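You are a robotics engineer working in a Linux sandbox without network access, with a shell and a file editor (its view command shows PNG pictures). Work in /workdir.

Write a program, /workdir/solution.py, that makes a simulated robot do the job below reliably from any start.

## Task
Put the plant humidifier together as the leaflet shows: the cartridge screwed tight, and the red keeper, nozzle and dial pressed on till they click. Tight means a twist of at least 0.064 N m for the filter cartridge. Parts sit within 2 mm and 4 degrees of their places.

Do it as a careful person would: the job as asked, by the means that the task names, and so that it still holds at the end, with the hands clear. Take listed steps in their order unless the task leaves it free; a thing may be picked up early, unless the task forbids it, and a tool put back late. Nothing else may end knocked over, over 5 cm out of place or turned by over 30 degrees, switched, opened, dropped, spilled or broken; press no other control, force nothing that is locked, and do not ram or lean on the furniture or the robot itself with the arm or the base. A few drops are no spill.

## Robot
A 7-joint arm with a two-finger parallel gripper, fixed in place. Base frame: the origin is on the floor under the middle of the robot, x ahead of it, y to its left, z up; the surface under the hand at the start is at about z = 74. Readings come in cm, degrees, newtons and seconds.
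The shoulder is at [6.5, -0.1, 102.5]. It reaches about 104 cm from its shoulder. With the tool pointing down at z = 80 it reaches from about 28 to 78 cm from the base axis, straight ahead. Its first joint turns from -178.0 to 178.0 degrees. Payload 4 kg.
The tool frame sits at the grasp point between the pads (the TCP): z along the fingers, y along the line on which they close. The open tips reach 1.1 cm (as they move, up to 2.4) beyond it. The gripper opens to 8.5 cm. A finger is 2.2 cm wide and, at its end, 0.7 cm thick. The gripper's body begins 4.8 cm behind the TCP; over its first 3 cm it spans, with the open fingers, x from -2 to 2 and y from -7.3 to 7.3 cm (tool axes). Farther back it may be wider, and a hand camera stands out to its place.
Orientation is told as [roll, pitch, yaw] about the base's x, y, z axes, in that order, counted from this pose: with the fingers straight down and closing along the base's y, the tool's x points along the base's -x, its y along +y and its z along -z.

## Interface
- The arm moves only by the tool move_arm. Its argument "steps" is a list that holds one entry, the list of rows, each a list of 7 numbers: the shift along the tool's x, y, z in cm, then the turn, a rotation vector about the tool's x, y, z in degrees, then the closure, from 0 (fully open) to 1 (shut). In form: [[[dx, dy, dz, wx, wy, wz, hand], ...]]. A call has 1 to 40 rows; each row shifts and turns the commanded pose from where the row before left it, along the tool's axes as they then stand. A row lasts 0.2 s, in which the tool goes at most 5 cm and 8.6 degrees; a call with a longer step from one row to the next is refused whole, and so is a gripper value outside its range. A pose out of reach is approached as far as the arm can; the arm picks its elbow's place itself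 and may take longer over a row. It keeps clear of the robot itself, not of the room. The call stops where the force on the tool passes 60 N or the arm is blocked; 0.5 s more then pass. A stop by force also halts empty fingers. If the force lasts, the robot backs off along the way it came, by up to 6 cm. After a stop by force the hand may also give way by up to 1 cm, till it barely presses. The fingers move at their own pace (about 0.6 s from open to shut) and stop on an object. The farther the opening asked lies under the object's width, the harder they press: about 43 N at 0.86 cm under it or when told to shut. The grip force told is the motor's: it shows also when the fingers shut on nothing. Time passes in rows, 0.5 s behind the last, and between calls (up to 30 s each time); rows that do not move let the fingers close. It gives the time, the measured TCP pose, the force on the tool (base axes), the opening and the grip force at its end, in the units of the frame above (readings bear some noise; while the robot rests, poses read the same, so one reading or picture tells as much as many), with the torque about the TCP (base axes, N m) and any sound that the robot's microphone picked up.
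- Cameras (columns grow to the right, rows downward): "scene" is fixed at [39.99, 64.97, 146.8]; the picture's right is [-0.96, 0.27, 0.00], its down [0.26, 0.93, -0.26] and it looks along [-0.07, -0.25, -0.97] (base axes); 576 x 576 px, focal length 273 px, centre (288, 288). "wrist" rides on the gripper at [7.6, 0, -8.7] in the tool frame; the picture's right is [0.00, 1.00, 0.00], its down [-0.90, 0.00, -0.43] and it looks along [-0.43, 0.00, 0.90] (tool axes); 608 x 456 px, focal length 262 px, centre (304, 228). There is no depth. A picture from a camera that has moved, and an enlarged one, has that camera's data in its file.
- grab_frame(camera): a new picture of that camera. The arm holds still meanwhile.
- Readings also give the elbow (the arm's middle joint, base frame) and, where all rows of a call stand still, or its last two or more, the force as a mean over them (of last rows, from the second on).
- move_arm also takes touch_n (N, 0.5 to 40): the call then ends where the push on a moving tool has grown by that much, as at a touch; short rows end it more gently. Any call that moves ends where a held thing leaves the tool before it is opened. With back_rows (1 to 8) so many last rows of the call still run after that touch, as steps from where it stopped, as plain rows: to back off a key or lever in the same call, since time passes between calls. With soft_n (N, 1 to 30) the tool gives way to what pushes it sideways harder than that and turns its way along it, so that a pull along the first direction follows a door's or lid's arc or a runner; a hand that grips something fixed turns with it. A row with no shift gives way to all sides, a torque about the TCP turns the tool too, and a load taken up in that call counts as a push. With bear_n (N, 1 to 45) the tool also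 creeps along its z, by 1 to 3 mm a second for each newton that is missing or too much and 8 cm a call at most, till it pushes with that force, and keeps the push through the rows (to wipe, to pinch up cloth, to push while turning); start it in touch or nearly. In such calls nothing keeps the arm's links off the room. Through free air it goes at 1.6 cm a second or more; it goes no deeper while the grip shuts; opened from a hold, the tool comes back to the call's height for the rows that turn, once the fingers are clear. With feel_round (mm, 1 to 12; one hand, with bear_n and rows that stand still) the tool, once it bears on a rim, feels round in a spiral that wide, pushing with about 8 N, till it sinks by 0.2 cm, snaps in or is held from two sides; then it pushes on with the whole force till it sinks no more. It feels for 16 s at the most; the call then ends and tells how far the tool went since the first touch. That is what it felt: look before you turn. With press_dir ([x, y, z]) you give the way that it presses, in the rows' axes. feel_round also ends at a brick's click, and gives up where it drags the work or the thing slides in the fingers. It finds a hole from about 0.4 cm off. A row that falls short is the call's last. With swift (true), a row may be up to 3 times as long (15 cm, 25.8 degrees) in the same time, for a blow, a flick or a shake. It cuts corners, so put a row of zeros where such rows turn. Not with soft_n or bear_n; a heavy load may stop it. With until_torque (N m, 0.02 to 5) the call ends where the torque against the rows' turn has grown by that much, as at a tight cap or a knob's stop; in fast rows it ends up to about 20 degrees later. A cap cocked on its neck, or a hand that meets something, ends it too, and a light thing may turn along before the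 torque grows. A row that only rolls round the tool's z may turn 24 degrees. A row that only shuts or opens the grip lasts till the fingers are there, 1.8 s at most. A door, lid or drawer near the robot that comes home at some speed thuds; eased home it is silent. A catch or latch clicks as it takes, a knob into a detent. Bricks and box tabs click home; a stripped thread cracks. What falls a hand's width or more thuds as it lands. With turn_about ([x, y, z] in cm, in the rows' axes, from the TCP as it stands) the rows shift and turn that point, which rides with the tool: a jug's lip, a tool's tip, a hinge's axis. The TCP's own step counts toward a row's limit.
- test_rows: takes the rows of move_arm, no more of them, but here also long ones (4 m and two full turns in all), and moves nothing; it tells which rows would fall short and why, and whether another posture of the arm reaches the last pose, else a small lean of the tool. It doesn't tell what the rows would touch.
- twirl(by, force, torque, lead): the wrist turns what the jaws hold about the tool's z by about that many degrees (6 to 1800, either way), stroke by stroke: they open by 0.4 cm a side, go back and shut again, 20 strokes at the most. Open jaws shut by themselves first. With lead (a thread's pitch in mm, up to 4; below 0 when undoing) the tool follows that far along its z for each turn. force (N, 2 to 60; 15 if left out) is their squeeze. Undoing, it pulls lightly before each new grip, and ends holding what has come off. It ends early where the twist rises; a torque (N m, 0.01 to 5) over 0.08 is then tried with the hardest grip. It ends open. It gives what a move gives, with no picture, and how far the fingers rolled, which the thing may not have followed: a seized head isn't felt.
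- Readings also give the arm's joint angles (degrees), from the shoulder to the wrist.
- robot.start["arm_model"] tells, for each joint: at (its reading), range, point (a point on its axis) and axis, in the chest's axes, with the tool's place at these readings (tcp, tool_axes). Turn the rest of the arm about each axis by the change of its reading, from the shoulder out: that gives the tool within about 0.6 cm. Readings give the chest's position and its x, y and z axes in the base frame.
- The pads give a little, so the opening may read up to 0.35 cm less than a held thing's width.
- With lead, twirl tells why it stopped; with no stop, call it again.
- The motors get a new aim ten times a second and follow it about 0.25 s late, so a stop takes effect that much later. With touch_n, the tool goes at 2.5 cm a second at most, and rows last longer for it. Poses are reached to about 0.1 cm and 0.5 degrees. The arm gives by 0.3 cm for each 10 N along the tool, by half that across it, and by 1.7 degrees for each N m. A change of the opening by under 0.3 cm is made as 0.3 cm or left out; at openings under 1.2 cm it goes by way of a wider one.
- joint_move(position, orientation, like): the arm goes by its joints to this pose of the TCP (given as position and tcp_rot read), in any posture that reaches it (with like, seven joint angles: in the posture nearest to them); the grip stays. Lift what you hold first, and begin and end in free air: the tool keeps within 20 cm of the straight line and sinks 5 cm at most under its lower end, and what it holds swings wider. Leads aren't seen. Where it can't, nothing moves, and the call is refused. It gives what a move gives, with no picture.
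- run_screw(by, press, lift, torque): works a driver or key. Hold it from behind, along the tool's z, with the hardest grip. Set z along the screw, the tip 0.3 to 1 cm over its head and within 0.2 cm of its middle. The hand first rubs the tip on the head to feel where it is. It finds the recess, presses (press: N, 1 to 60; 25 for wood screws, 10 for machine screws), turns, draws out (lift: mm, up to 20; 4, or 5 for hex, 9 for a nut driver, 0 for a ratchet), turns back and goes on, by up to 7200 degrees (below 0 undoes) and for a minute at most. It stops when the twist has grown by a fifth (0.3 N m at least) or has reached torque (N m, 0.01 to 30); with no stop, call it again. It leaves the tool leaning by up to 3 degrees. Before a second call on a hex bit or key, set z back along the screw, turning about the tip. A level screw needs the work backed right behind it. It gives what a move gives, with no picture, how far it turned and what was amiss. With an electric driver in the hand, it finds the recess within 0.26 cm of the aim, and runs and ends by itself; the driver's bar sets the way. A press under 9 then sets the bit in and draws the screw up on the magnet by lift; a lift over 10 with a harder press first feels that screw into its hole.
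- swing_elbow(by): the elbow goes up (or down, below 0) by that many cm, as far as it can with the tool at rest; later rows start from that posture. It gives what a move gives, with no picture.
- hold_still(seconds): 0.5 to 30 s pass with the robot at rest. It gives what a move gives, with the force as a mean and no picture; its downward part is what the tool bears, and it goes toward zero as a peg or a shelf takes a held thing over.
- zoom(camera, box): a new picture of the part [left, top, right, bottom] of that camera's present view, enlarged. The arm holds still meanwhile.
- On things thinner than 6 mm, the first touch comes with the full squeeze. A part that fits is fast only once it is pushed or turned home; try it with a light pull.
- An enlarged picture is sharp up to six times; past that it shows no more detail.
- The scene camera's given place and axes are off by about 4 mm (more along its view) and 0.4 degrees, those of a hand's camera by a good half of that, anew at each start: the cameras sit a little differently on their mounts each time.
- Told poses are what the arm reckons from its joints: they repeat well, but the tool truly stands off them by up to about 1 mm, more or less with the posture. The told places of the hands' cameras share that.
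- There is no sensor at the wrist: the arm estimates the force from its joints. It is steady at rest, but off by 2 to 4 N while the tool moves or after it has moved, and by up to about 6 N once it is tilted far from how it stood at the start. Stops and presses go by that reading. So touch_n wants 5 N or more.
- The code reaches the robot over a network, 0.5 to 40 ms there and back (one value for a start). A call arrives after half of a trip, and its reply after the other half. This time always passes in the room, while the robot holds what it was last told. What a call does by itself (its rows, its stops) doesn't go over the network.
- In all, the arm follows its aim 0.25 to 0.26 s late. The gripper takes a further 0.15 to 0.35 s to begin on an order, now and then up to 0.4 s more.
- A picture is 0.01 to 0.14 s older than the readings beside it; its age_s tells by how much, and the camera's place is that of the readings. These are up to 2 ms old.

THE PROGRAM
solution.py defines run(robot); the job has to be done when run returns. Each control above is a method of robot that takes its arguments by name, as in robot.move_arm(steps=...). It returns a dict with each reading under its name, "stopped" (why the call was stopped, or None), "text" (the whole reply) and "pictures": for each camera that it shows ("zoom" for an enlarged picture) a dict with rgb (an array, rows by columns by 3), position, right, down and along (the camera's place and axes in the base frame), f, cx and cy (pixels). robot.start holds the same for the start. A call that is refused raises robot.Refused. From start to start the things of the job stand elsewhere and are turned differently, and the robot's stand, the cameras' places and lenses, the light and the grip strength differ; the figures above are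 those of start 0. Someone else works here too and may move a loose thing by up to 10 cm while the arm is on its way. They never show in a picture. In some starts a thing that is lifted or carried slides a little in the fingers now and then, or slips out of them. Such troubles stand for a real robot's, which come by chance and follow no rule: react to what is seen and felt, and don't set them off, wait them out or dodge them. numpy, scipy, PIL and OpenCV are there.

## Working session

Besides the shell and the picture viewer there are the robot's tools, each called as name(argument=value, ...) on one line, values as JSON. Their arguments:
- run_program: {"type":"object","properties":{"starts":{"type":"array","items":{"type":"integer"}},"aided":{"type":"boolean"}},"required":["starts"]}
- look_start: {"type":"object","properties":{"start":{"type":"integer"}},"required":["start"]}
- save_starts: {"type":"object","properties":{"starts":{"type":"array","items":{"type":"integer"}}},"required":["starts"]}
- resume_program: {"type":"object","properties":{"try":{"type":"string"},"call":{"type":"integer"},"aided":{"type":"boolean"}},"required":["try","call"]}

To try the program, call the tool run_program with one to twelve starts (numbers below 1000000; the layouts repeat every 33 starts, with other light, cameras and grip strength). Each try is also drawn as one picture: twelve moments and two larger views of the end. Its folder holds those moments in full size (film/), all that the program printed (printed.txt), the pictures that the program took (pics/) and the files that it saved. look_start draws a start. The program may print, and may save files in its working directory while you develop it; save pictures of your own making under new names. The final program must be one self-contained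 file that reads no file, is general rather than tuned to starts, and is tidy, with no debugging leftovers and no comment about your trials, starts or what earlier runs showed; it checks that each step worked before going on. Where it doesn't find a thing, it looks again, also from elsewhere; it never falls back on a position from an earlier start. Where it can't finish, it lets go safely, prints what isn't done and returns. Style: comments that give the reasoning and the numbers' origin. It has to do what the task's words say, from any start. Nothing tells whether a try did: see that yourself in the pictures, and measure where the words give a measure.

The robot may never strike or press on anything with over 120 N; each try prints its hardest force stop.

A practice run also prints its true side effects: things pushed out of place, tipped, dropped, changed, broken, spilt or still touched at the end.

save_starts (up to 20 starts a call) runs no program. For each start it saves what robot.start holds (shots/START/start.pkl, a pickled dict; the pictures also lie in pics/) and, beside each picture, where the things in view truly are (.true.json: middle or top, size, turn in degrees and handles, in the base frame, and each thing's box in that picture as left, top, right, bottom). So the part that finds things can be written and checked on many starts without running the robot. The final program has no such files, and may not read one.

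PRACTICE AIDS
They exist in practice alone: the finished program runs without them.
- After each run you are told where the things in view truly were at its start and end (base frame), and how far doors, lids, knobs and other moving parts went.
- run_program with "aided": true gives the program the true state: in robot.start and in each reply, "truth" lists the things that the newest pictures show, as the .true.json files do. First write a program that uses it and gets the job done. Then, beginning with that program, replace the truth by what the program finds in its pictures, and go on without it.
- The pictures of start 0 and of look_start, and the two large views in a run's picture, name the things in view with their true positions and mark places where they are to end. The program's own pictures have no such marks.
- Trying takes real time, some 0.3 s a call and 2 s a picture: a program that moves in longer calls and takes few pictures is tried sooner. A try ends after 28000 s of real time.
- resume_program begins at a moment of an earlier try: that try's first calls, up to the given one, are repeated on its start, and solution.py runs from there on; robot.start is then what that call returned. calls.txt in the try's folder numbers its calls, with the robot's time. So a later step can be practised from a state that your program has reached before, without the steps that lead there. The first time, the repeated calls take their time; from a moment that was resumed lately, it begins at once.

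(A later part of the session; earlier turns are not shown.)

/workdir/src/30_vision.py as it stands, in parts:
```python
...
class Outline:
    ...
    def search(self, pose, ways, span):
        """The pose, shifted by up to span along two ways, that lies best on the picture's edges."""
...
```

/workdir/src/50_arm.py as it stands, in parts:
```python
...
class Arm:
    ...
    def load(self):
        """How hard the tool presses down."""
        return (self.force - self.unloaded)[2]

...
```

run_program(starts=[20,21,22,23])

```text
start 20: the program ran to its end; ended at 956 s after 578 calls; force stops 0; side effects: none; picture: runs/029_start20/film.png
truly, at the start (base frame, cm): humidifier base middle [51.5, 40.0, 77.0], turned -43.0 degrees; float ring middle [75.1, 37.9, 74.7], turned 33.0 degrees; humidifier tank middle [40.7, 55.5, 79.0], turned 34.0 degrees; mist pipe middle [67.5, 39.4, 81.5], turned 107.0 degrees; tank lid middle [59.4, 26.0, 75.4], turned 122.0 degrees; float keeper middle [31.5, 47.2, 74.7], turned 151.0 degrees; filter cartridge middle [55.3, 54.2, 75.3], turned -13.0 degrees; mist nozzle middle [56.4, 12.4, 75.3], turned 133.0 degrees; mist dial middle [52.6, 18.5, 74.9], turned -56.0 degrees; heat sink middle [17.0, 62.0, 75.5], turned 135.0 degrees; light module middle [8.8, 61.4, 74.9], turned 135.0 degrees; heat sink middle [22.6, 67.5, 75.5], turned 135.0 degrees; thumb knob middle [29.5, 66.0, 75.3], turned 135.0 degrees; lamp shade middle [27.9, 73.1, 76.2], turned 135.0 degrees; thumb knob middle [34.8, 71.3, 75.3], turned 135.0 degrees
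truly, at the end (base frame, cm): humidifier base middle [51.6, 40.5, 77.0], turned -50.0 degrees; humidifier tank middle [53.5, 42.1, 83.4], turned 17.0 degrees; mist pipe middle [53.4, 42.1, 84.9], turned 115.0 degrees; tank lid middle [53.4, 42.1, 89.1], turned 138.0 degrees; mist nozzle middle [53.4, 42.1, 92.8], turned 174.0 degrees; mist dial middle [46.7, 36.4, 77.8], turned -170.0 degrees; heat sink middle [17.0, 62.0, 75.5], turned 135.0 degrees; thumb knob middle [29.5, 66.0, 75.3], turned 135.0 degrees; light module middle [8.8, 61.4, 74.9], turned 135.0 degrees; heat sink middle [22.6, 67.5, 75.5], turned 135.0 degrees
The humidifier is put together.

start 21: the program ran to its end; ended at 976 s after 609 calls; force stops 0; side effects: none; picture: runs/029_start21/film.png
truly, at the start (base frame, cm): humidifier base middle [44.8, 51.3, 77.0], turned 150.0 degrees; float ring middle [47.3, 66.9, 74.7], turned 37.0 degrees; humidifier tank middle [29.6, 63.2, 79.0], turned -42.0 degrees; mist pipe middle [66.6, 40.6, 81.5], turned 118.0 degrees; tank lid middle [52.8, 35.2, 75.4], turned -152.0 degrees; filter cartridge middle [40.7, 33.0, 75.3], turned 44.0 degrees; mist nozzle middle [45.9, 25.8, 75.3], turned 62.0 degrees; mist dial middle [16.8, 58.5, 74.9], turned -124.0 degrees; light module middle [1.7, 68.4, 74.9], turned 135.0 degrees; heat sink middle [10.0, 69.1, 75.5], turned 135.0 degrees; heat sink middle [15.5, 74.6, 75.5], turned 135.0 degrees; pot saucer middle [-6.0, 80.3, 75.7], turned -45.0 degrees
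truly, at the end (base frame, cm): humidifier base middle [35.9, 44.8, 77.0], turned -85.0 degrees; humidifier tank middle [38.3, 45.0, 83.4], turned -58.0 degrees; mist pipe middle [38.2, 45.0, 84.9], turned 139.0 degrees; tank lid middle [38.3, 45.0, 89.1], turned -134.0 degrees; mist nozzle middle [38.2, 45.0, 92.8], turned 86.0 degrees; mist dial middle [29.5, 44.2, 77.8], turned -7.0 degrees; heat sink middle [10.0, 69.1, 75.5], turned 135.0 degrees; light module middle [1.7, 68.4, 74.9], turned 135.0 degrees
At the float ring: the hand met something on its way.
At the float ring: the hand met something on its way.
At the float ring: the hand met something on its way.
The humidifier is put together.

start 22: the program ran to its end; ended at 975 s after 603 calls; force stops 0; side effects: none; picture: runs/029_start22/film.png
truly, at the start (base frame, cm): humidifier base middle [49.8, 49.2, 77.0], turned -43.0 degrees; float ring middle [34.6, 62.8, 74.7], turned 32.0 degrees; humidifier tank middle [20.8, 55.9, 79.0], turned 49.0 degrees; mist pipe middle [74.2, 38.6, 81.5], turned 101.0 degrees; tank lid middle [59.3, 37.5, 75.4], turned 134.0 degrees; filter cartridge middle [28.5, 44.5, 75.3], turned -40.0 degrees; mist nozzle middle [41.8, 26.4, 75.3], turned -95.0 degrees; mist dial middle [49.7, 22.4, 74.9], turned 15.0 degrees; heat sink middle [13.5, 65.5, 75.5], turned 135.0 degrees; light module middle [5.2, 64.9, 74.9], turned 135.0 degrees; heat sink middle [19.0, 71.1, 75.5], turned 135.0 degrees; thumb knob middle [26.0, 69.5, 75.3], turned 135.0 degrees; lamp shade middle [24.3, 76.7, 76.2], turned 135.0 degrees; thumb knob middle [31.3, 74.8, 75.3], turned 135.0 degrees
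truly, at the end (base frame, cm): humidifier base middle [49.7, 49.8, 77.0], turned -51.0 degrees; humidifier tank middle [51.6, 51.4, 83.4], turned 22.0 degrees; tank lid middle [51.5, 51.4, 89.1], turned 120.0 degrees; mist nozzle middle [51.6, 51.4, 92.8], turned 8.0 degrees; mist dial middle [44.8, 45.8, 77.8], turned 170.0 degrees
At the lid: the lid slipped out of the fingers.
The humidifier is put together.

start 23: the program ran to its end; ended at 1011 s after 624 calls; force stops 0; side effects: none; picture: runs/029_start23/film.png
truly, at the start (base frame, cm): humidifier base middle [45.8, 43.2, 77.0], turned -39.0 degrees; float ring middle [28.8, 40.5, 74.7], turned 21.0 degrees; humidifier tank middle [39.4, 61.5, 79.0], turned -133.0 degrees; mist pipe middle [64.6, 37.6, 81.5], turned 134.0 degrees; tank lid middle [53.7, 28.6, 75.4], turned -145.0 degrees; float keeper middle [29.0, 54.4, 74.7], turned 140.0 degrees; filter cartridge middle [32.2, 68.7, 75.3], turned 80.0 degrees; mist nozzle middle [50.9, 15.3, 75.3], turned -112.0 degrees; mist dial middle [67.3, 33.0, 74.9], turned -73.0 degrees; white name label middle [75.0, 14.8, 78.7], turned -45.0 degrees
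truly, at the end (base frame, cm): humidifier base middle [45.7, 43.2, 77.0], turned -41.0 degrees; humidifier tank middle [47.2, 45.1, 83.4], turned -147.0 degrees; mist pipe middle [47.3, 45.0, 84.9], turned 149.0 degrees; tank lid middle [47.2, 45.0, 89.1], turned -129.0 degrees; mist nozzle middle [47.3, 45.0, 92.8], turned -84.0 degrees; mist dial middle [41.5, 38.4, 77.8], turned -9.0 degrees
At the keeper: what the fingers closed on is not as wide as the keeper.
The humidifier is put together.
```

```bash
cd /workdir && ls runs/029_start21 | head; ls runs/029_start21/pics | head -5; head -c 3000 runs/029_start21/calls.txt; echo; grep -n -i -E "stop|touch|blocked|short" runs/029_start21/calls.txt | head -40
```

```text
calls.txt
film
film.png
pics
printed.txt
solution.py
000_scene.json
000_scene.png
000_wrist.json
000_wrist.png
011_wrist.json
1 1.3 s move_arm
2 2.5 s hold_still
3 3.7 s move_arm
4 4.9 s hold_still
5 6.8 s move_arm
6 8.0 s hold_still
7 13.1 s move_arm
8 14.3 s hold_still
9 14.3 s grab_frame
10 14.5 s zoom
11 14.9 s zoom
12 15.1 s zoom
13 18.2 s zoom
14 18.7 s zoom
15 19.0 s zoom
16 19.2 s zoom
17 24.4 s move_arm
18 25.7 s hold_still
19 25.7 s grab_frame
20 25.8 s zoom
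21 26.1 s zoom
22 29.4 s move_arm
23 30.6 s hold_still
24 30.7 s grab_frame
25 32.8 s move_arm
26 34.0 s hold_still
27 35.9 s move_arm
28 37.1 s hold_still
29 37.1 s zoom
30 39.8 s move_arm
31 41.0 s hold_still
32 41.0 s grab_frame
33 47.7 s move_arm
34 48.9 s hold_still
35 48.9 s zoom
36 54.4 s move_arm
37 55.7 s hold_still
38 56.7 s swing_elbow
39 57.9 s hold_still
40 58.0 s zoom
41 65.5 s move_arm
42 66.8 s hold_still
43 67.9 s swing_elbow
44 69.1 s hold_still
45 69.2 s zoom
46 77.5 s move_arm
47 78.7 s hold_still
48 78.8 s grab_frame
49 78.8 s zoom
50 79.4 s zoom
51 79.5 s zoom
52 79.7 s zoom
53 79.9 s zoom
54 80.2 s zoom
55 80.5 s zoom
56 82.7 s move_arm
57 84.0 s hold_still
58 87.5 s move_arm
59 88.7 s hold_still
60 88.7 s grab_frame
61 96.9 s move_arm
62 98.2 s hold_still
63 98.2 s grab_frame
64 98.3 s zoom
65 101.4 s move_arm
66 102.7 s hold_still
67 103.4 s move_arm
68 104.6 s hold_still
69 105.7 s move_arm
70 107.0 s hold_still
71 112.1 s move_arm
72 113.3 s hold_still
73 114.3 s swing_elbow
74 115.6 s hold_still
75 115.6 s zoom
76 118.4 s move_arm
77 119.6 s hold_still
78 121.8 s move_arm
79 123.0 s hold_still
80 123.9 s move_arm
81 125.1 s hold_still
82 126.4 s move_arm
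83 127.6 s hold_still
84 129.7 s move_arm
85 130.9 s hold_still
86 137.5 s move_arm
87 138.7 s hold_still
88 138.8 s grab_frame
89 138.8 s zoom
90 139.4 s zoom
91 139.6 s zoom
92 139.7 s zoom
93 139.9 s zoom
94 140.2 s zoom
95 140.4 s zoom
96 140.7 s zoom
97 141.1 s zoom
98 142.8 s move_arm
99 144.0 s hold_still
100 148.7 s move_arm
101 149.9 s hold_still
102 149.9 s grab_frame
103 159.4 s move_arm
104 160.6 s hold_still
105 160.6 s grab_frame
106 160.7 s zoom
107 161.6 s move_arm
108 162.8 s hold_still
109 165.3 s move_arm
110 166.5 s hold_still
111 168.4 s move_arm
112 169.6 s hold_still
113 175.0 s move_arm
114 176.2 s hold_still
115 177.7 s swing_elbow
116 178.9 s hold_still
117 180.2 s move_arm
118 181.4 s hold_still
119 181.5 s zoom
120 181.8 s zoom
121 183.5 s move_arm
122 184.7 s hold_still
123 186.1 s move_arm
124 187.3 s hold_still
125 187.3 s zoom
126 188.3 s move_arm
127 189.5 s hold_still
128 190.2 s move_arm
129 191.5 s hold_still
130 192.2 s move_arm
131 193.4 s hold_still
132 196.1 s move_arm
133 197.4 s hold_still
134 198.8 s move_arm
135 200.0 s hold_still
136 201.3 s move_arm
137 202.6 s hold_still
138 202.6 s zoom
139 208.8 s move_arm
140 210.0 s hold_still
141 210.0 s grab_frame
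142 210.1 s zoom
143 210.6 s zoom
144 210.8 s zoom
145 211.0 s zoom
146 211.3 s zoom
147 211.5 s zoom
148 211.9 s zoom
149 213.6 s move_arm
150 214.8 s hold_still
151 217.3 s move_arm
152 218.6 s hold_still
153 218.6 s grab_frame
154
```

View /workdir/runs/029_start21/film.png

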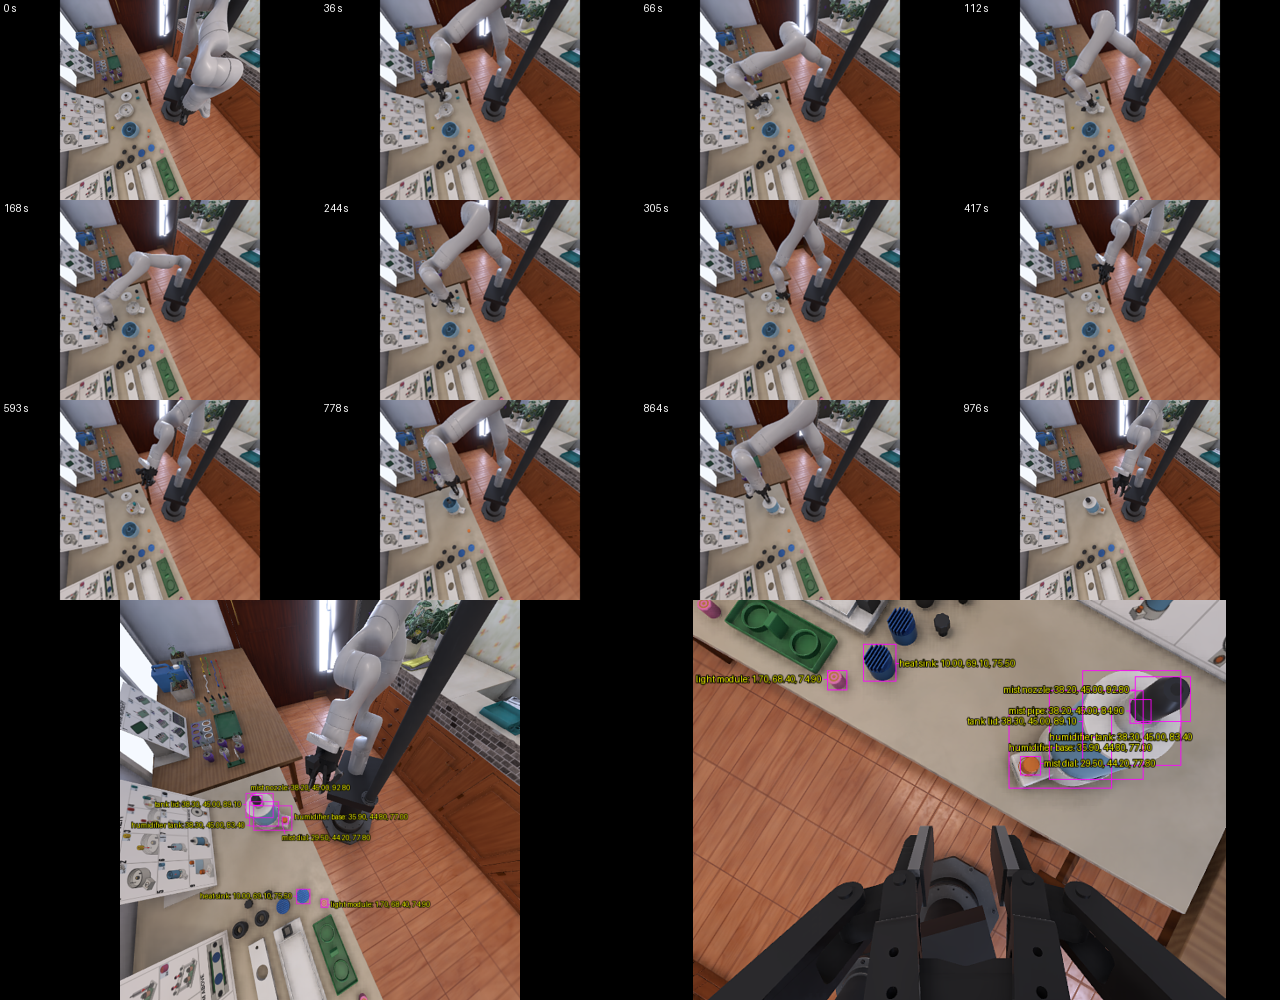

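```bash
cd /workdir && cp solution.py dev/final_v1.py && sed -n 153,260p runs/029_start21/calls.txt | tr '\n' ';' ; cat dev/build.sh; cat dev/lg.sh; dev/build.sh
```

```text
153 218.6 s grab_frame;154 228.1 s move_arm;155 229.3 s hold_still;156 229.3 s grab_frame;157 229.4 s zoom;158 230.2 s move_arm;159 231.5 s hold_still;160 234.0 s move_arm;161 235.2 s hold_still;162 236.5 s move_arm;163 237.8 s hold_still;164 244.2 s move_arm;165 245.4 s hold_still;166 247.9 s move_arm;167 249.2 s hold_still;168 249.2 s zoom;169 249.4 s zoom;170 251.4 s move_arm;171 252.7 s hold_still;172 254.0 s move_arm;173 255.2 s hold_still;174 255.2 s zoom;175 256.2 s move_arm;176 257.4 s hold_still;177 258.1 s move_arm;178 259.4 s hold_still;179 260.1 s move_arm;180 261.3 s hold_still;181 263.1 s move_arm;182 264.3 s hold_still;183 265.6 s move_arm;184 266.9 s hold_still;185 268.2 s move_arm;186 269.4 s hold_still;187 270.5 s move_arm;188 271.8 s hold_still;189 273.7 s move_arm;190 274.9 s hold_still;191 276.3 s move_arm;192 277.6 s hold_still;193 278.9 s move_arm;194 280.1 s hold_still;195 280.1 s zoom;196 286.1 s move_arm;197 287.3 s hold_still;198 287.4 s grab_frame;199 287.4 s zoom;200 288.0 s zoom;201 288.2 s zoom;202 288.5 s zoom;203 288.7 s zoom;204 289.0 s zoom;205 289.3 s zoom;206 294.3 s move_arm;207 295.6 s hold_still;208 295.6 s grab_frame;209 305.1 s move_arm;210 306.3 s hold_still;211 306.3 s zoom;212 311.1 s move_arm;213 312.4 s hold_still;214 316.7 s move_arm;215 317.9 s hold_still;216 319.4 s swing_elbow;217 320.7 s hold_still;218 320.7 s grab_frame;219 320.9 s zoom;220 321.7 s move_arm;221 323.0 s hold_still;222 325.5 s move_arm;223 326.7 s hold_still;224 327.8 s move_arm;225 329.1 s hold_still;226 332.4 s move_arm;227 333.6 s hold_still;228 335.2 s swing_elbow;229 336.4 s hold_still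;230 336.4 s zoom;231 337.7 s move_arm;232 338.9 s hold_still;233 341.1 s move_arm;234 342.3 s hold_still;235 343.4 s move_arm;236 344.7 s hold_still;237 346.0 s move_arm;238 347.2 s hold_still;239 355.0 s move_arm;240 356.2 s hold_still;241 356.2 s grab_frame;242 356.3 s zoom;243 356.8 s zoom;244 357.1 s zoom;245 357.3 s zoom;246 357.5 s zoom;247 357.7 s zoom;248 358.1 s zoom;249 359.6 s move_arm;250 360.8 s hold_still;251 364.4 s move_arm;252 365.6 s hold_still;253 365.6 s grab_frame;254 375.0 s move_arm;255 376.2 s hold_still;256 376.2 s grab_frame;257 376.4 s zoom;258 377.3 s move_arm;259 378.5 s hold_still;260 381.0 s move_arm;#!/bin/bash
# build.sh [experiment.py]  -> dev build;  build.sh final -> clean build
cd /workdir
if [ "$1" = final ]; then cat src/*.py | grep -v '#DEV' > solution.py; else cat src/*.py dev/devtools.py ${1:+dev/$1} > solution.py; fi
python3 dev/lint.py $1
#!/bin/bash
# lg.sh dir : log without routine measures
grep -v "measure #.*sup 0.[5-9].*tilt [0-9]*$\|sup 0.[012].*REJECT\|  cal #" $1/log.txt | sed 's/np.float64//g; s/array//; s/ fill None//; s/  */ /g' | cut -c1-${2:-170}
NO ATTR view __dict__ 2066
```

run_program(starts=[21,23], aided=true)

```text
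start 21: the program ran to its end; ended at 1024 s after 642 calls; force stops 0; side effects: none; picture: runs/030_start21/film.png
truly, at the start (base frame, cm): humidifier base middle [44.8, 51.3, 77.0], turned 150.0 degrees; float ring middle [47.3, 66.9, 74.7], turned 37.0 degrees; humidifier tank middle [29.6, 63.2, 79.0], turned -42.0 degrees; mist pipe middle [66.6, 40.6, 81.5], turned 118.0 degrees; tank lid middle [52.8, 35.2, 75.4], turned -152.0 degrees; filter cartridge middle [40.7, 33.0, 75.3], turned 44.0 degrees; mist nozzle middle [45.9, 25.8, 75.3], turned 62.0 degrees; mist dial middle [16.8, 58.5, 74.9], turned -124.0 degrees; light module middle [1.7, 68.4, 74.9], turned 135.0 degrees; heat sink middle [10.0, 69.1, 75.5], turned 135.0 degrees; heat sink middle [15.5, 74.6, 75.5], turned 135.0 degrees; pot saucer middle [-6.0, 80.3, 75.7], turned -45.0 degrees
truly, at the end (base frame, cm): humidifier base middle [36.1, 44.7, 77.0], turned -82.0 degrees; humidifier tank middle [38.5, 45.0, 83.4], turned -57.0 degrees; mist pipe middle [38.5, 45.0, 84.9], turned 138.0 degrees; tank lid middle [38.5, 45.0, 89.1], turned -134.0 degrees; mist nozzle middle [38.5, 45.0, 92.8], turned 85.0 degrees; mist dial middle [29.8, 43.8, 77.8], turned 8.0 degrees; heat sink middle [10.0, 69.1, 75.5], turned 135.0 degrees; light module middle [1.7, 68.4, 74.9], turned 135.0 degrees
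At the float ring: the hand met something on its way.
At the float ring: the hand met something on its way.
At the float ring: the hand met something on its way.
At the float ring: the hand met something on its way.
At the float ring: the float ring has been moved.
The humidifier is put together.

start 23: the program ran to its end; ended at 1096 s after 685 calls; force stops 0; side effects: none; picture: runs/030_start23/film.png
truly, at the start (base frame, cm): humidifier base middle [45.8, 43.2, 77.0], turned -39.0 degrees; float ring middle [28.8, 40.5, 74.7], turned 21.0 degrees; humidifier tank middle [39.4, 61.5, 79.0], turned -133.0 degrees; mist pipe middle [64.6, 37.6, 81.5], turned 134.0 degrees; tank lid middle [53.7, 28.6, 75.4], turned -145.0 degrees; float keeper middle [29.0, 54.4, 74.7], turned 140.0 degrees; filter cartridge middle [32.2, 68.7, 75.3], turned 80.0 degrees; mist nozzle middle [50.9, 15.3, 75.3], turned -112.0 degrees; mist dial middle [67.3, 33.0, 74.9], turned -73.0 degrees; white name label middle [75.0, 14.8, 78.7], turned -45.0 degrees
truly, at the end (base frame, cm): humidifier base middle [41.1, 34.3, 77.0], turned 10.0 degrees; humidifier tank middle [40.7, 36.6, 83.4], turned -146.0 degrees; mist pipe middle [40.7, 36.7, 84.9], turned 147.0 degrees; tank lid middle [40.7, 36.6, 89.1], turned -119.0 degrees; mist nozzle middle [40.7, 36.7, 92.8], turned -80.0 degrees; mist dial middle [42.2, 28.0, 77.8], turned -47.0 degrees
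At the cartridge: the cartridge has been moved.
At the cartridge: the base slipped out of the fingers.
At the tank: the tank slipped out of the fingers.
The humidifier is put together.
```

```bash
cd /workdir && dev/lg.sh runs/030_start21 220 | head -120; cat dev/devtools.py | head -120
```

```text
 2 < 1.30 [-2.55, 45.87, 102.63] [0.1, 0.1, -0.1] F [-1.3, -0.3, 1.1] M [0.12, -0.11, 0.05] w 8.51 0.10 ["stopped in row 3: the arm was blocked (arm near the robot's body); the commanded pose is now the measured one"]
 3 across 23 [95. 23. -8. 82. 3. 76. 77.] off [ -7. 17. -8. -31. -31. 21. 163.]
 3 go stopped in row 3: the arm was blocked (arm near the robot's body); the commanded pose is now the measured one [-14.67 5.81 0.05] [94.8, 23.0, -8.3, 81.5, 3.2, 75.7, 76.7]
 3 TROUBLE the hand met something on its way 
 4 < 3.70 [-2.54, 45.86, 102.6] [0.0, 0.1, -0.1] F [-1.3, -0.3, 1.1] M [0.12, -0.12, 0.06] w 8.51 0.00 ["stopped in row 3: the arm was blocked (arm near the robot's body); the commanded pose is now the measured one"]
 5 across 23 [95. 23. -8. 82. 3. 76. 77.] off [ -7. 17. -8. -31. -31. 21. 163.]
 5 go stopped in row 3: the arm was blocked (arm near the robot's body); the commanded pose is now the measured one [-14.67 5.81 0.05] [94.8, 23.0, -8.3, 81.5, 3.2, 75.7, 76.7]
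 5 TROUBLE the hand met something on its way 
 6 < 6.10 [-2.54, 45.86, 102.6] [0.0, 0.1, -0.1] F [-1.3, -0.3, 1.1] M [0.1, -0.12, 0.05] w 8.51 0.10 ["stopped in row 3: the arm was blocked (arm near the robot's body); the commanded pose is now the measured one"]
 7 across 23 [95. 23. -8. 82. 3. 76. 77.] off [ -7. 17. -8. -31. -31. 21. 163.]
 7 go stopped in row 3: the arm was blocked (arm near the robot's body); the commanded pose is now the measured one [-14.67 5.81 0.05] [94.8, 23.0, -8.3, 81.5, 3.2, 75.7, 76.7]
 7 TROUBLE the hand met something on its way 
 8 < 8.50 [-2.54, 45.86, 102.6] [0.0, 0.1, -0.1] F [-1.3, -0.4, 1.0] M [0.11, -0.12, 0.07] w 8.51 0.10 ["stopped in row 3: the arm was blocked (arm near the robot's body); the commanded pose is now the measured one"]
 9 across 23 [95. 23. -8. 82. 3. 76. 77.] off [ -7. 17. -8. -31. -31. 21. 163.]
 9 go stopped in row 3: the arm was blocked (arm near the robot's body); the commanded pose is now the measured one [-14.67 5.81 0.05] [94.8, 23.0, -8.3, 81.5, 3.2, 75.7, 76.7]
 9 TROUBLE the hand met something on its way 
 11 across 14 [ 40. 6. 16. 113. -36. 56. 89.] off [14. -0. 16. 1. -2. 1. 2.]
 12 station 49.13 41.97 45.07 missing ['base', 'float ring', 'keeper', 'cartridge', 'tank', 'pipe', 'lid', 'nozzle', 'dial']
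 13 box 60.48 535.37 971.93
 23 across 15 [ 93. 34. 43. 78. 0. 55. -50.] off [ 24. 4. 43. 1. -29. -5. 21.]
 26 station 54.60 62.02 -45.10 missing []
 29 station 72.49 52.01 -44.89 missing []
 42 across 14 [ 35. 55. -32. 60. 16. 70. 82.] off [-13. 4. -32. -1. 27. 0. -15.]
 47 across 26 [ 72. 54. 38. 61. -21. 72. -79.] off [ 16. 3. 38. 1. -32. 2. 19.]
 50 mount [-0.18 0.11 0.01 -0.13 -0.18 -0.1 0.05 -0.08 0.01] resid 0.03
 53 station 40.48 52.10 -0.18 missing []
 62 move base 0.41 tilt 0.00 [38.46 45.02 74.01]
 66 across 12 [ 58. 46. 14. 40. -10. 94. -78.] off [ 5. 0. 14. 1. -10. 0. 5.]
 77 took base 2.16 33.60 miss [ 0.08 -0.1 -0.11]
 79 across 19 [ 44. 48. -18. 80. 17. 55. 33.] off [-10. 2. -18. -1. 16. 2. -12.]
 80 grip #31 base sup 0.80 moved [-0.02 0.09 0.03] turn -0.0 ERR [ 0. -0.06 0.07] ang 0 tilt 0
 84 set down base [ 0.01 -0.01 0.07] drop 0.00 load 0.50
 90 across 8 [ 37. -4. -18. 123. -4. 31. 5.] off [-20. 0. -18. -0. -4. 0. 5.]
 91 station 57.23 42.13 -0.08 missing []
 100 move float ring 0.94 tilt 20.00 None
 108 TRUTH moved float ring [47.3, 66.9, 74.7] [39.4, 72.1, 74.7] last seen at call 105
 108 glance float ring
 109 TROUBLE the float ring has been moved 
 111 across 12 [ 40. 10. -19. 108. 7. 33. -6.] off [-17. 1. -19. -1. 7. 1. -6.]
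 112 station 57.11 52.27 -0.16 missing ['float ring']
 122 across 11 [ 69. 55. -16. 26. 16. 79. -10.] off [ -4. 1. -16. -0. 14. 0. -3.]
 126 move float ring 1.37 tilt 20.00 None
 128 across 3 [ 57. 66. -22. 35. 16. 61. 11.] off [ -6. 2. -22. -0. 23. 1. -8.]
 142 took float ring 2.16 30.60 miss [ 0.03 -0.03 -0.02]
 142 peek 2 0 0
 144 across 15 [ 24. 44. -36. 92. 13. 38. 43.] off [-21. 6. -36. -1. 39. -2. -32.]
 149 grip #58 float ring sup 0.90 moved [ 0.02 -0. 0.04] turn 0.5 ERR [-0.01 -0.06 0.05] ang 0 tilt 0
 155 grip #60 float ring sup 0.89 moved [-0. 0. 0.02] turn 0.2 ERR [ 0.03 -0.04 0.01] ang 0 tilt 1
 159 above [0.02 0.01 0.37]
 161 down [0.02 0.06 0.91] [ 2.7 0.2 -0.8] False
 165 DONE float ring 244.60
 169 station 64.44 52.16 0.26 missing []
 176 move keeper 0.27 tilt 0.00 None
 191 took keeper 1.40 34.90 miss [0. 0.02 0.06]
 191 peek 2 0 0
 193 across 15 [63. 42. 12. 76. -9. 63. 7.] off [ 7. 0. 12. 1. -9. 0. 7.]
 196 grip #73 keeper sup 0.82 moved [0.02 0.01 0.02] turn 0.2 ERR [-0.08 -0.06 0.08] ang 0 tilt 0
 199 across 2 [ 63. 46. 13. 73. -11. 62. 8.] off [ 6. 0. 13. 1. -11. 1. 8.]
 202 grip #75 keeper sup 0.89 moved [0.01 0.01 0.02] turn 0.1 ERR [-0.03 -0.02 0.01] ang 0 tilt 0
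 212 above [-0.02 0. 0.41]
 214 down [0.02 0.01 0.16] [-0.5 1.9 1.9] True
 216 press 10.00 8.11 0.09 [ 0.7 0.6 10.3] False
 217 < 315.40 [37.97, 48.17, 82.03] [0.0, -0.1, -123.6] F [-0.9, -0.8, 13.0] M [-0.28, -0.14, 0.06] w 1.40 34.90 ['heard: snap']
 218 press 14.50 8.02 -0.00 [ 0. 0. 12.4] True
 224 DONE keeper 324.90
 227 across 7 [ 65. -5. 14. 123. 2. 32. -2.] off [15. -1. 14. 0. 2. 0. -2.]
 228 station 51.09 42.25 0.21 missing []
 237 across 19 [ 70. 17. 25. 91. -7. 74. -121.] off [18. 0. 25. 1. -7. 0. 7.]
 243 move cartridge 0.96 tilt 0.00 [39.6 32.15 74.01]
 247 across 18 [ 34. 41. -15. 98. 14. 43. -12.] off [-10. 1. -15. -0. 14. 1. -12.]
 261 took cartridge 2.55 29.50 miss [-0.03 0.03 0.03]
 263 across 11 [ 22. 46. -33. 101. 35. 44. 45.] off [-21. 5. -33. -0. 35. 6. -30.]
 266 grip #89 cartridge sup 0.81 moved [0. 0.03 0.05] turn 0.1 ERR [ 0.01 -0.07 0.03] ang 118 tilt 90
 270 set down cartridge [0.06 0.02 0.03] drop 0.00 load 2.70
 278 across 11 [ 27. -4. -22. 122. -5. 31. 6.] off [-24. 0. -22. -1. -5. 0. 6.]
 282 straightened [43.4, -4.4, -6.6, 123.0, -1.8, 31.2, 2.4]
 283 station 51.07 42.10 0.08 missing []
 290 move cartridge 1.11 tilt 40.00 [39.6 32.14 74.01]
 303 took cartridge 2.55 29.00 miss [ 0.01 -0.02 -0.01]
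 305 across 24 [ 33. 64. 27. 76. -54. 93. -20.] off [ 14. 2. 27. 1. -18. 12. 11.]
 308 grip #101 cartridge sup 0.84 moved [-0.18 0.07 -0.01] turn 0.1 ERR [-0.19 0.14 0.04] ang 1 tilt 1
 312 set down cartridge [-0.03 0.04 0.05] drop 0.00 load 0.60
 320 station 51.33 42.34 -0.63 missing []
 327 move cartridge 0.23 tilt 0.00 None
 342 took cartridge 2.55 28.90 miss [ 0.01 -0.01 -0.05]
 342 peek 2 0 2
 345 grip #113 cartridge sup 0.80 moved [0.01 0. 0.03] turn 0.5 ERR [-0.01 -0.08 0. ] ang 0 tilt 0
 351 grip #115 cartridge sup 0.79 moved [0. 0.01 0.01] turn 0.2 ERR [-0.05 -0.05 0.06] ang 0 tilt 1
 355 above [0.03 0.02 0.41]
 357 down [ 0.03 -0.03 0.44] [ 1.9 -1.2 -0.6] True
 358 > twirl {'by': 360, 'force': 20, 'torque': 0.078, 'lead': 1.5}
 358 < 540.80 [38.99, 41.95, 82.17] [0.2, 0.5, 96.5] F [-0.92, 0.17, 2.13] M [-0.01, -0.09, 0.07] w 3.84 0.00 ['fingers rolled: 360.0', 'strokes: 3']
 359 > twirl {'by': 360, 'force': 20, 'torque': 0.078, 'lead': 1.5}
 359 < 572.80 [38.97, 41.83, 82.08] [1.2, 0.9, 96.9] F [-0.11, 0.83, 1.0] M [-0.11, -0.03, 0.07] w 3.84 0.10 ['fingers rolled: 360.0', 'strokes: 3']
 360 > twirl {'by': 360, 'force': 20, 'torque': 0.078, 'lead': 1.5}
 360 < 611.90 [38.96, 41.83, 82.15] [1.5, -1.0, 167.6] F [-0.79, -0.43, 0.33] M [0.09, -0.25, 0.1] w 3.84 0.10 ['fingers rolled: 324.0', 'strokes: 4', 'stopped: the twist at the wrist rose to the torque asked for']
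 361 > twirl {'by': 30, 'force': 30, 'torque': 0.11, 'lead': 1.5}
 361 < 624.10 [38.94, 41.83, 82.16] [1.5, -1.0, 161.1] F [0.63, -0.09, 1.22] M [0.1, 0.11, 0.03] w 3.84 0.10 ['fingers rolled: 2.0', 'strokes: 2', 'stopped: the twist at the wrist rose to the torque asked for']
 365 DONE cartridge 628.80
 369 station 60.28 62.14 0.07 missing []
 373 across 6 [ 45. -4. -12. 123. -2. 31. 2.] off [-13. 0. -12. -0. -2. -0. 2.]
 374 station 58.04 42.18 -0.39 missing []
 378 move tank 0.05 tilt 5.00 None
 397 took tank 3.52 32.40 miss [ 0.05 -0.03 0.02]
 397 peek 8 -45 0
 402 grip #128 tank sup 0.80 moved [-0.02 -0.01 0.07] turn 0.2 ERR [-0. -0.05 0.11] ang 0 tilt 0
 408 grip #130 tank sup 0.83 moved [-0. -0. -0.] turn 0.0 ERR [-0.07 -0.02 0.07] ang 0 tilt 0
 414 above [-0.03 0.01 0.39]
 416 down [0.01 0.05 0.04] [-0.7 -0.8 7.2] False
 422 DONE tank 705.60
 426 station 15.02 52.19 0.08 missing []
 430 move pipe 0.33 tilt 15.00 None
 435 glance pipe
 444 took pipe 2.71 31.50 miss [ 0.02 -0.05 0.07]
 444 peek 4 0 0
 449 grip #141 pipe sup 0.92 moved [ 0.08 -0.01 0.09] turn 0.4 ERR [-0.04 -0.04 0.04] ang 0 tilt 0
 455 grip #143 pipe sup 0.87 moved [0. 0.01 0.01] turn 0.0 ERR [-0.05 -0.04 0.09] ang 1 tilt 1
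 467 above [0.01 0.08 0.38]
 470 down [0.06 0.07 0.13] [ 1.2 -3.6 3.6] False
 476 DONE pipe 787.40


import pickle, time, os
np.set_printoptions(suppress=True, precision=2, linewidth=200)
VERBOSE = False
_known = {'stops so far','out of reach, approached as far as the arm can','mean force','text','t','position','tcp_rot','ft_force','moment','grip_width','grip_force','joint angles','elbow','chest position','chest axes','pictures','truth','arm_model',"joints allow a turn about the tool's z of"}
_calls = [0]
def log_call(control, arguments):
    _calls[0] += 1
    if VERBOSE or control == 'twirl': say('   >', control, {k: (len(v[0]) if k == 'steps' else v) for k, v in arguments.items()})
def log_reply(r):
    extra = [l[:130] for l in r['text'].split('\n') if l.split(':')[0] not in _known and 'changed by as much' not in l and l.strip()]
    if VERBOSE or (extra and r['t'] > 0):
        say('   <', r['t'], r['position'], r['tcp_rot'], 'F', r.get('mean force', r['ft_force']), 'M', r['moment'], 'w', r['grip_width'], r['grip_force'], extra or '')
_count = [0]
def keep(view, name, **more):
    _count[0] += 1
    d = {k: v for k, v in view.__dict__.items() if k in ('f','centre','camera','hand')}
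    d['jpg'] = cv2.imencode('.jpg', view.rgb, [cv2.IMWRITE_JPEG_QUALITY, 97])[1]
    pickle.dump(dict(view=d, truth={n: TRUTH[n] for n in FRESH}, **more), open('k%03d_%s.pkl' % (_count[0], name.replace(' ', '_')), 'wb'))
TRUE = {'base':'humidifier base','float ring':'float ring','keeper':'float keeper','cartridge':'filter cartridge','tank':'humidifier tank','pipe':'mist pipe','lid':'tank lid','nozzle':'mist nozzle','dial':'mist dial'}
def true_pose(part, t):
    c = np.array(t['centre'], float)
    if part.name == 'base':
        axes = turn(Z * (t['yaw'] - 90)); return c - axes @ [2.4, 0, 3.0], axes
    axes = np.eye(3) if t['tilt'] < 45 else axes_along(-level(t['yaw']))
    return c - axes[:, 2] * part.height / 2, axes
TRUTH = {}; FRESH = set()
def note_truth(r):
    _calls[0] += 1
    FRESH.clear()
    for t in r.get('truth') or []:
        old = TRUTH.get(t['name'])
        if old and t['name'] in TRUE.values() and t['centre'][2] < 82 and abs(old['centre'][2] - t['centre'][2]) < .2 and norm(np.array(old['centre']) - t['centre']) > 1.5 and old['centre'][2] - 74 < dict(zip(TRUE.values(), (3.2, .9, .9, 1.8, 5.2, 7.7, 1.6, 1.5, 1.1)))[t['name']]: say('  TRUTH moved', t['name'], old['centre'], t['centre'], 'last seen at call', old['call'])
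        t['call'] = _calls[0]
        TRUTH[t['name']] = t; FRESH.add(t['name'])
def log_fit(what, view, part, guess, fit, share, needed, hand=None, **more):
    mid = lambda p: p[0] + p[1][:, 2] * part.height / 2
    out = ['  %s #%d' % (what, _count[0] + 1), part.name, 'sup', fit.support, 'fill', share and '%.2f/%.2f' % tuple(share), 'moved', mid(fit.pose) - mid(guess), 'turn %.1f' % (angle_between(guess[1][:, 2], fit.pose[1][:, 2]) if part.name != 'base' else turn_between(guess[1], fit.pose[1])[2])]
    if TRUE[part.name] in FRESH:
        t = TRUTH[TRUE[part.name]]; tp = true_pose(part, t)
        out += ['ERR', mid(fit.pose) - mid(tp), 'ang %.0f' % (angle_between(tp[1][:, 2], fit.pose[1][:, 2]) if part.name != 'base' else turn_between(tp[1], fit.pose[1])[2]), 'tilt', t['tilt']]
    if fit.support <= needed: out += ['REJECT']
    say(*out)
    keep(view, what + '_' + part.name, part=part.name, pose=fit.pose, guess=guess, hand=hand, support=fit.support, share=share, **more)
def final_truth(job):
    job.arm.snap(); say('END t', job.arm.reply['t'], 'cpu %.0f' % time.process_time())
def say(*a):
    with open('log.txt', 'a') as f: print('%4d' % _calls[0], *[('%.2f' % v if isinstance(v, float) else v) for v in a], file=f)
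```

```bash
cd /workdir && grep -h "robot's body" runs/*/log.txt | grep " go " | cut -c1-220 | sort | uniq -c | head -20; python3 - <<'E'
import pickle,glob,re
import numpy as np
for f in sorted(glob.glob('shots/*/start.pkl'), key=lambda s:int(s.split('/')[1])):
    s=pickle.load(open(f,'rb')); print(f.split('/')[1], s['joint angles'], s['position'], s['elbow'])
rows=[]
for f in glob.glob('runs/0[2-3]*/log.txt'):
    for l in open(f):
        m=re.search(r'across \d+ \[([^\]]*)\]',l)
        if m:
            j=[float(v) for v in m.group(1).split()]
            if j[0]>88: rows.append(j)
rows=np.array(sorted(rows)); print(len(rows)); np.set_printoptions(suppress=True,linewidth=200); print(rows[-40:])
E
grep -n "DEV" src/70_scout.py | head -30; dev/lg.sh runs/030_start23 200 | grep -n -E "TROUBLE|TRUTH|move |DONE|heard|stopped" | head -60
```

```text
      1    3   go stopped in row 3: the arm was blocked (arm near the robot's body); the commanded pose is now the measured one [-14.67   5.81   0.05] [94.8, 23.0, -8.3, 81.5, 3.2, 75.7, 76.7]
      1    5   go stopped in row 3: the arm was blocked (arm near the robot's body); the commanded pose is now the measured one [-14.67   5.81   0.05] [94.8, 23.0, -8.3, 81.5, 3.2, 75.7, 76.7]
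      1    7   go stopped in row 3: the arm was blocked (arm near the robot's body); the commanded pose is now the measured one [-14.67   5.81   0.05] [94.8, 23.0, -8.3, 81.5, 3.2, 75.7, 76.7]
      1    9   go stopped in row 3: the arm was blocked (arm near the robot's body); the commanded pose is now the measured one [-14.67   5.81   0.05] [94.8, 23.0, -8.3, 81.5, 3.2, 75.7, 76.7]
0 [77.4, 20.3, -1.4, 88.2, 0.5, 71.3, 101.1] [14.77, 43.57, 100.96] [9.7, 14.1, 141.91]
1 [60.3, 17.6, -0.4, 89.6, 0.1, 72.9, 119.3] [26.87, 37.29, 102.34] [12.81, 10.8, 142.6]
2 [21.8, 27.7, -16.4, 78.1, 7.8, 75.3, 141.6] [47.66, 26.11, 101.02] [24.2, 6.7, 139.81]
3 [88.1, 8.1, -1.2, 89.6, 0.2, 82.2, 90.6] [6.38, 37.1, 108.97] [6.69, 5.9, 144.1]
4 [58.6, 17.6, -1.0, 90.3, 0.3, 72.1, 120.3] [27.61, 36.76, 101.97] [13.11, 10.6, 142.58]
5 [-2.9, 19.4, -39.0, 89.0, 12.4, 76.0, 142.5] [43.41, 17.75, 103.88] [19.6, -1.39, 142.31]
6 [48.2, 15.6, -2.3, 87.4, 0.6, 77.0, 129.2] [32.84, 32.19, 104.99] [13.92, 8.1, 142.98]
7 [79.2, 19.3, -4.0, 80.8, 1.4, 80.0, 96.8] [12.15, 44.34, 105.76] [9.08, 13.51, 142.21]
8 [-44.6, 44.8, -96.4, 89.1, 44.6, 95.0, 130.6] [45.96, 2.67, 105.13] [25.91, -21.4, 132.8]
9 [-27.0, 35.1, -52.7, 79.8, 27.7, 78.6, 153.9] [54.24, 2.63, 100.3] [26.81, -11.51, 137.2]
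10 [52.6, 18.2, -3.9, 93.1, 1.3, 68.8, 123.2] [29.86, 34.96, 100.18] [14.39, 10.12, 142.5]
11 [50.1, 16.8, -2.0, 91.1, 0.6, 72.1, 128.0] [32.07, 33.01, 102.17] [14.2, 8.98, 142.79]
12 [-23.4, 23.8, -63.0, 87.5, 21.4, 81.8, 139.2] [43.97, 13.47, 105.96] [20.8, -7.41, 141.21]
13 [-53.7, 34.0, -83.6, 80.7, 33.9, 94.0, 154.1] [46.74, -4.99, 109.38] [18.68, -19.2, 137.69]
14 [75.2, 20.1, -4.3, 87.2, 1.5, 72.6, 100.4] [14.99, 43.47, 101.7] [10.19, 13.81, 141.99]
15 [2.0, 16.5, -34.3, 86.7, 9.3, 79.8, 143.1] [41.92, 18.82, 106.45] [17.59, -0.19, 142.89]
16 [58.8, 15.4, 2.0, 81.3, -0.6, 83.2, 123.2] [28.77, 35.85, 108.41] [12.3, 9.31, 143.0]
17 [60.4, 15.4, 2.6, 78.8, -0.8, 85.9, 122.3] [28.1, 36.37, 109.82] [11.99, 9.49, 143.01]
18 [88.7, 18.9, 7.6, 78.9, -2.5, 82.3, 99.0] [10.97, 44.6, 107.11] [6.88, 13.7, 142.31]
19 [76.2, 16.4, -2.5, 97.5, 0.7, 66.1, 101.2] [14.22, 39.71, 99.14] [9.37, 11.42, 142.81]
61
[[  96.    6.   18.  113.   32.   53.  -84.]
 [  96.    6.   27.  113.   31.   52.  -83.]
 [  96.    6.   35.  113.   30.   52.  -81.]
 [  96.   36.  -62.   80.   36.   92.   26.]
 [  96.   36.   20.   68.   18.   84. -105.]
 [  96.   57.  -14.   90.   77.   64.   40.]
 [  97.   36.  -60.   80.   35.   91.   27.]
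 [  98.   19.   29.   98.   20.   50.  -68.]
 [  98.   20.   42.   98.   14.   49.  -62.]
 [  98.   30.   17.   78.   19.   57.  -64.]
 [  98.   30.   17.   78.   19.   57.  -64.]
 [  98.   78.   56.   67.   -4.   83. -115.]
 [ 100.    6.   33.  113.   30.   52.  -81.]
 [ 100.   18.   24.   98.   23.   52.  -70.]
 [ 100.   19.   28.   98.   21.   51.  -68.]
 [ 100.   32.   42.   94.   -7.   59.  -76.]
 [ 101.   33.   44.   94.   -8.   59.  -75.]
 [ 102.    6.   34.  113.   31.   52.  -82.]
 [ 102.   39.   14.   67.   29.   87. -112.]
 [ 103.    6.   36.  113.   30.   52.  -81.]
 [ 107.   50.   33.  108.   86.   18.   36.]
 [ 108.    6.   14.  113.   33.   54.  -84.]
 [ 108.   68.   17.   70.   40.   82. -136.]
 [ 108.   68.   18.   70.   39.   82. -136.]
 [ 108.   70.   31.   70.   28.   78. -129.]
 [ 108.   71.   25.   73.   32.   77. -135.]
 [ 108.   78.   44.   66.   15.   75. -120.]
 [ 109.    6.   15.  113.   33.   54.  -84.]
 [ 109.   61.   22.   77.   21.   77. -135.]
 [ 109.   64.  -22.   70.   66.  104. -146.]
 [ 110.   58.  -69.   51.   76.   60.  -36.]
 [ 111.   46.  -61.   71.   63.   52.  -40.]
 [ 112.   45.  -60.   71.   62.   51.  -40.]
 [ 112.   45.  -60.   71.   62.   52.  -40.]
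 [ 112.   45.  -60.   71.   63.   51.  -41.]
 [ 112.   45.  -60.   71.   63.   51.  -40.]
 [ 112.   45.  -60.   71.   63.   52.  -40.]
 [ 112.   45.  -59.   71.   62.   51.  -40.]
 [ 112.   45.  -59.   71.   62.   52.  -40.]
 [ 118.    6.   33.  113.   30.   52.  -82.]]
59:        keep(view, 'glance')  #DEV
65:                say('  glance', part.name)  #DEV
79:        say('  across', len(across), np.array(arm.reply['joint angles']).round(), 'off', (arm.reply['joint angles'] - posture(*across[-1], 2)).round()) if np.abs(arm.reply['joint angles'] - posture(*across[-1], 2)).max() > 12 else 0  #DEV
87:            say('  go', stopped, arm.pose[0] - goal[0], arm.reply['joint angles'])  #DEV
133:                say('  box', turn_between(fit.pose[1], turned.pose[1])[2], fit.evidence, turned.evidence) if abs(turn_between(fit.pose[1], turned.pose[1])[2]) > 1 else 0  #DEV
136:                say('  no box')  #DEV
145:        log_fit('measure', view, part, guess, fit, (own, bare), needed if fitting else 9, span=span, anyhow=anyhow, calibrated=self.calibrated)  #DEV
233:            keep(view, 'survey', tone=self.tone)  #DEV
234:            say('  station', outward(view.eye), norm((view.eye - SHOULDER)[:2]), wrap(heading_and_tilt(self.arm.pose[1])[0] - outward(view.eye)), 'missing', [p.name for p in self.kit.values() if not p.pose])  #DEV
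281:            log_fit('cal', view, base, base.pose, fit, None, SURE)  #DEV
294:        say('mount', amounts * sizes, 'resid', np.abs(slopes @ amounts - seen).max() * .06)  #DEV
330:        log_fit('grip', view, part, guess, fit, None, STILL, hand)  #DEV
12: 61 move float ring 0.51 tilt -5.00 None
21: 95 DONE float ring 136.50
23: 107 move keeper 0.27 tilt 0.00 None
31: 138 < 194.10 [44.69, 47.07, 81.88] [-0.2, 0.3, -129.6] F [-1.0, 0.7, 5.7] M [0.07, -0.17, 0.0] w 1.36 20.20 ['heard: snap']
33: 145 DONE keeper 202.90
35: 162 move tank 0.10 tilt 10.00 [29.63 48.56 73.95]
42: 200 move cartridge 1.46 tilt 10.00 [18.28 55.66 73.95]
44: 208 TRUTH moved filter cartridge [32.2, 68.7, 75.3] [31.2, 63.7, 75.3] last seen at call 205
46: 209 TROUBLE the cartridge has been moved 
49: 224 move cartridge 0.96 tilt 5.00 [18.26 55.67 73.95]
55: 265 move cartridge 1.12 tilt -30.00 [18.26 55.66 73.95]
61: 307 move base 0.45 tilt 0.00 [40.36 35.63 73.95]
63: 323 < 483.30 [40.37, 35.64, 88.04] [0.0, 0.3, -163.6] F [-0.3, 2.6, -0.4] M [-0.15, 0.06, -0.04] w 1.15 0.10 ['stopped in row 20: the held thing left the tool; the commanded pose is now the measured 
64: 324 TROUBLE the base slipped out of the fingers 
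66: 327 TRUTH moved humidifier base [45.8, 43.2, 77.0] [41.2, 34.3, 77.0] last seen at call 316
69: 334 move cartridge 0.41 tilt 0.00 None
82: 380 < 649.10 [43.78, 37.2, 81.82] [-0.3, -0.8, 97.9] F [-0.44, 0.69, -2.5] M [0.04, 0.17, -0.06] w 3.89 0.00 ['fingers rolled: 322.0', 'strokes: 4', 'stopped: the twist at the wrist rose to the torqu
84: 381 < 661.30 [43.78, 37.2, 81.82] [-0.3, -0.8, 92.0] F [0.03, 1.94, -2.17] M [-0.12, 0.16, -0.09] w 3.89 0.00 ['fingers rolled: 2.0', 'strokes: 2', 'stopped: the twist at the wrist rose to the torque
85: 387 DONE cartridge 668.40
88: 397 move tank 0.00 tilt 0.00 None
91: 413 < 705.20 [29.53, 48.76, 91.14] [0.1, 0.0, -115.5] F [-1.4, 1.2, -2.3] M [-0.01, -0.15, -0.06] w 2.56 0.10 ['stopped in row 8: the held thing left the tool; the commanded pose is now the measured 
92: 414 TROUBLE the tank slipped out of the fingers 
94: 429 move tank 0.00 tilt 0.00 None
101: 466 DONE tank 776.70
103: 475 move pipe 0.28 tilt 10.00 None
114: 523 DONE pipe 857.60
117: 531 move lid 0.17 tilt 0.00 None
125: 571 DONE lid 928.00
127: 578 move nozzle 0.22 tilt 0.00 None
137: 613 < 987.30 [40.53, 36.61, 94.15] [0.0, -1.0, -133.0] F [0.0, 2.3, 10.5] M [-0.02, -0.05, 0.09] w 3.36 21.90 ['heard: snap']
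139: 620 DONE nozzle 996.30
142: 629 move dial 0.74 tilt -20.00 None
154: 668 < 1074.00 [42.15, 27.84, 79.76] [-0.3, -20.0, 127.6] F [1.2, 1.4, 9.3] M [-0.1, 0.13, 0.12] w 2.59 23.10 ['heard: snap']
156: 675 DONE dial 1082.90
```

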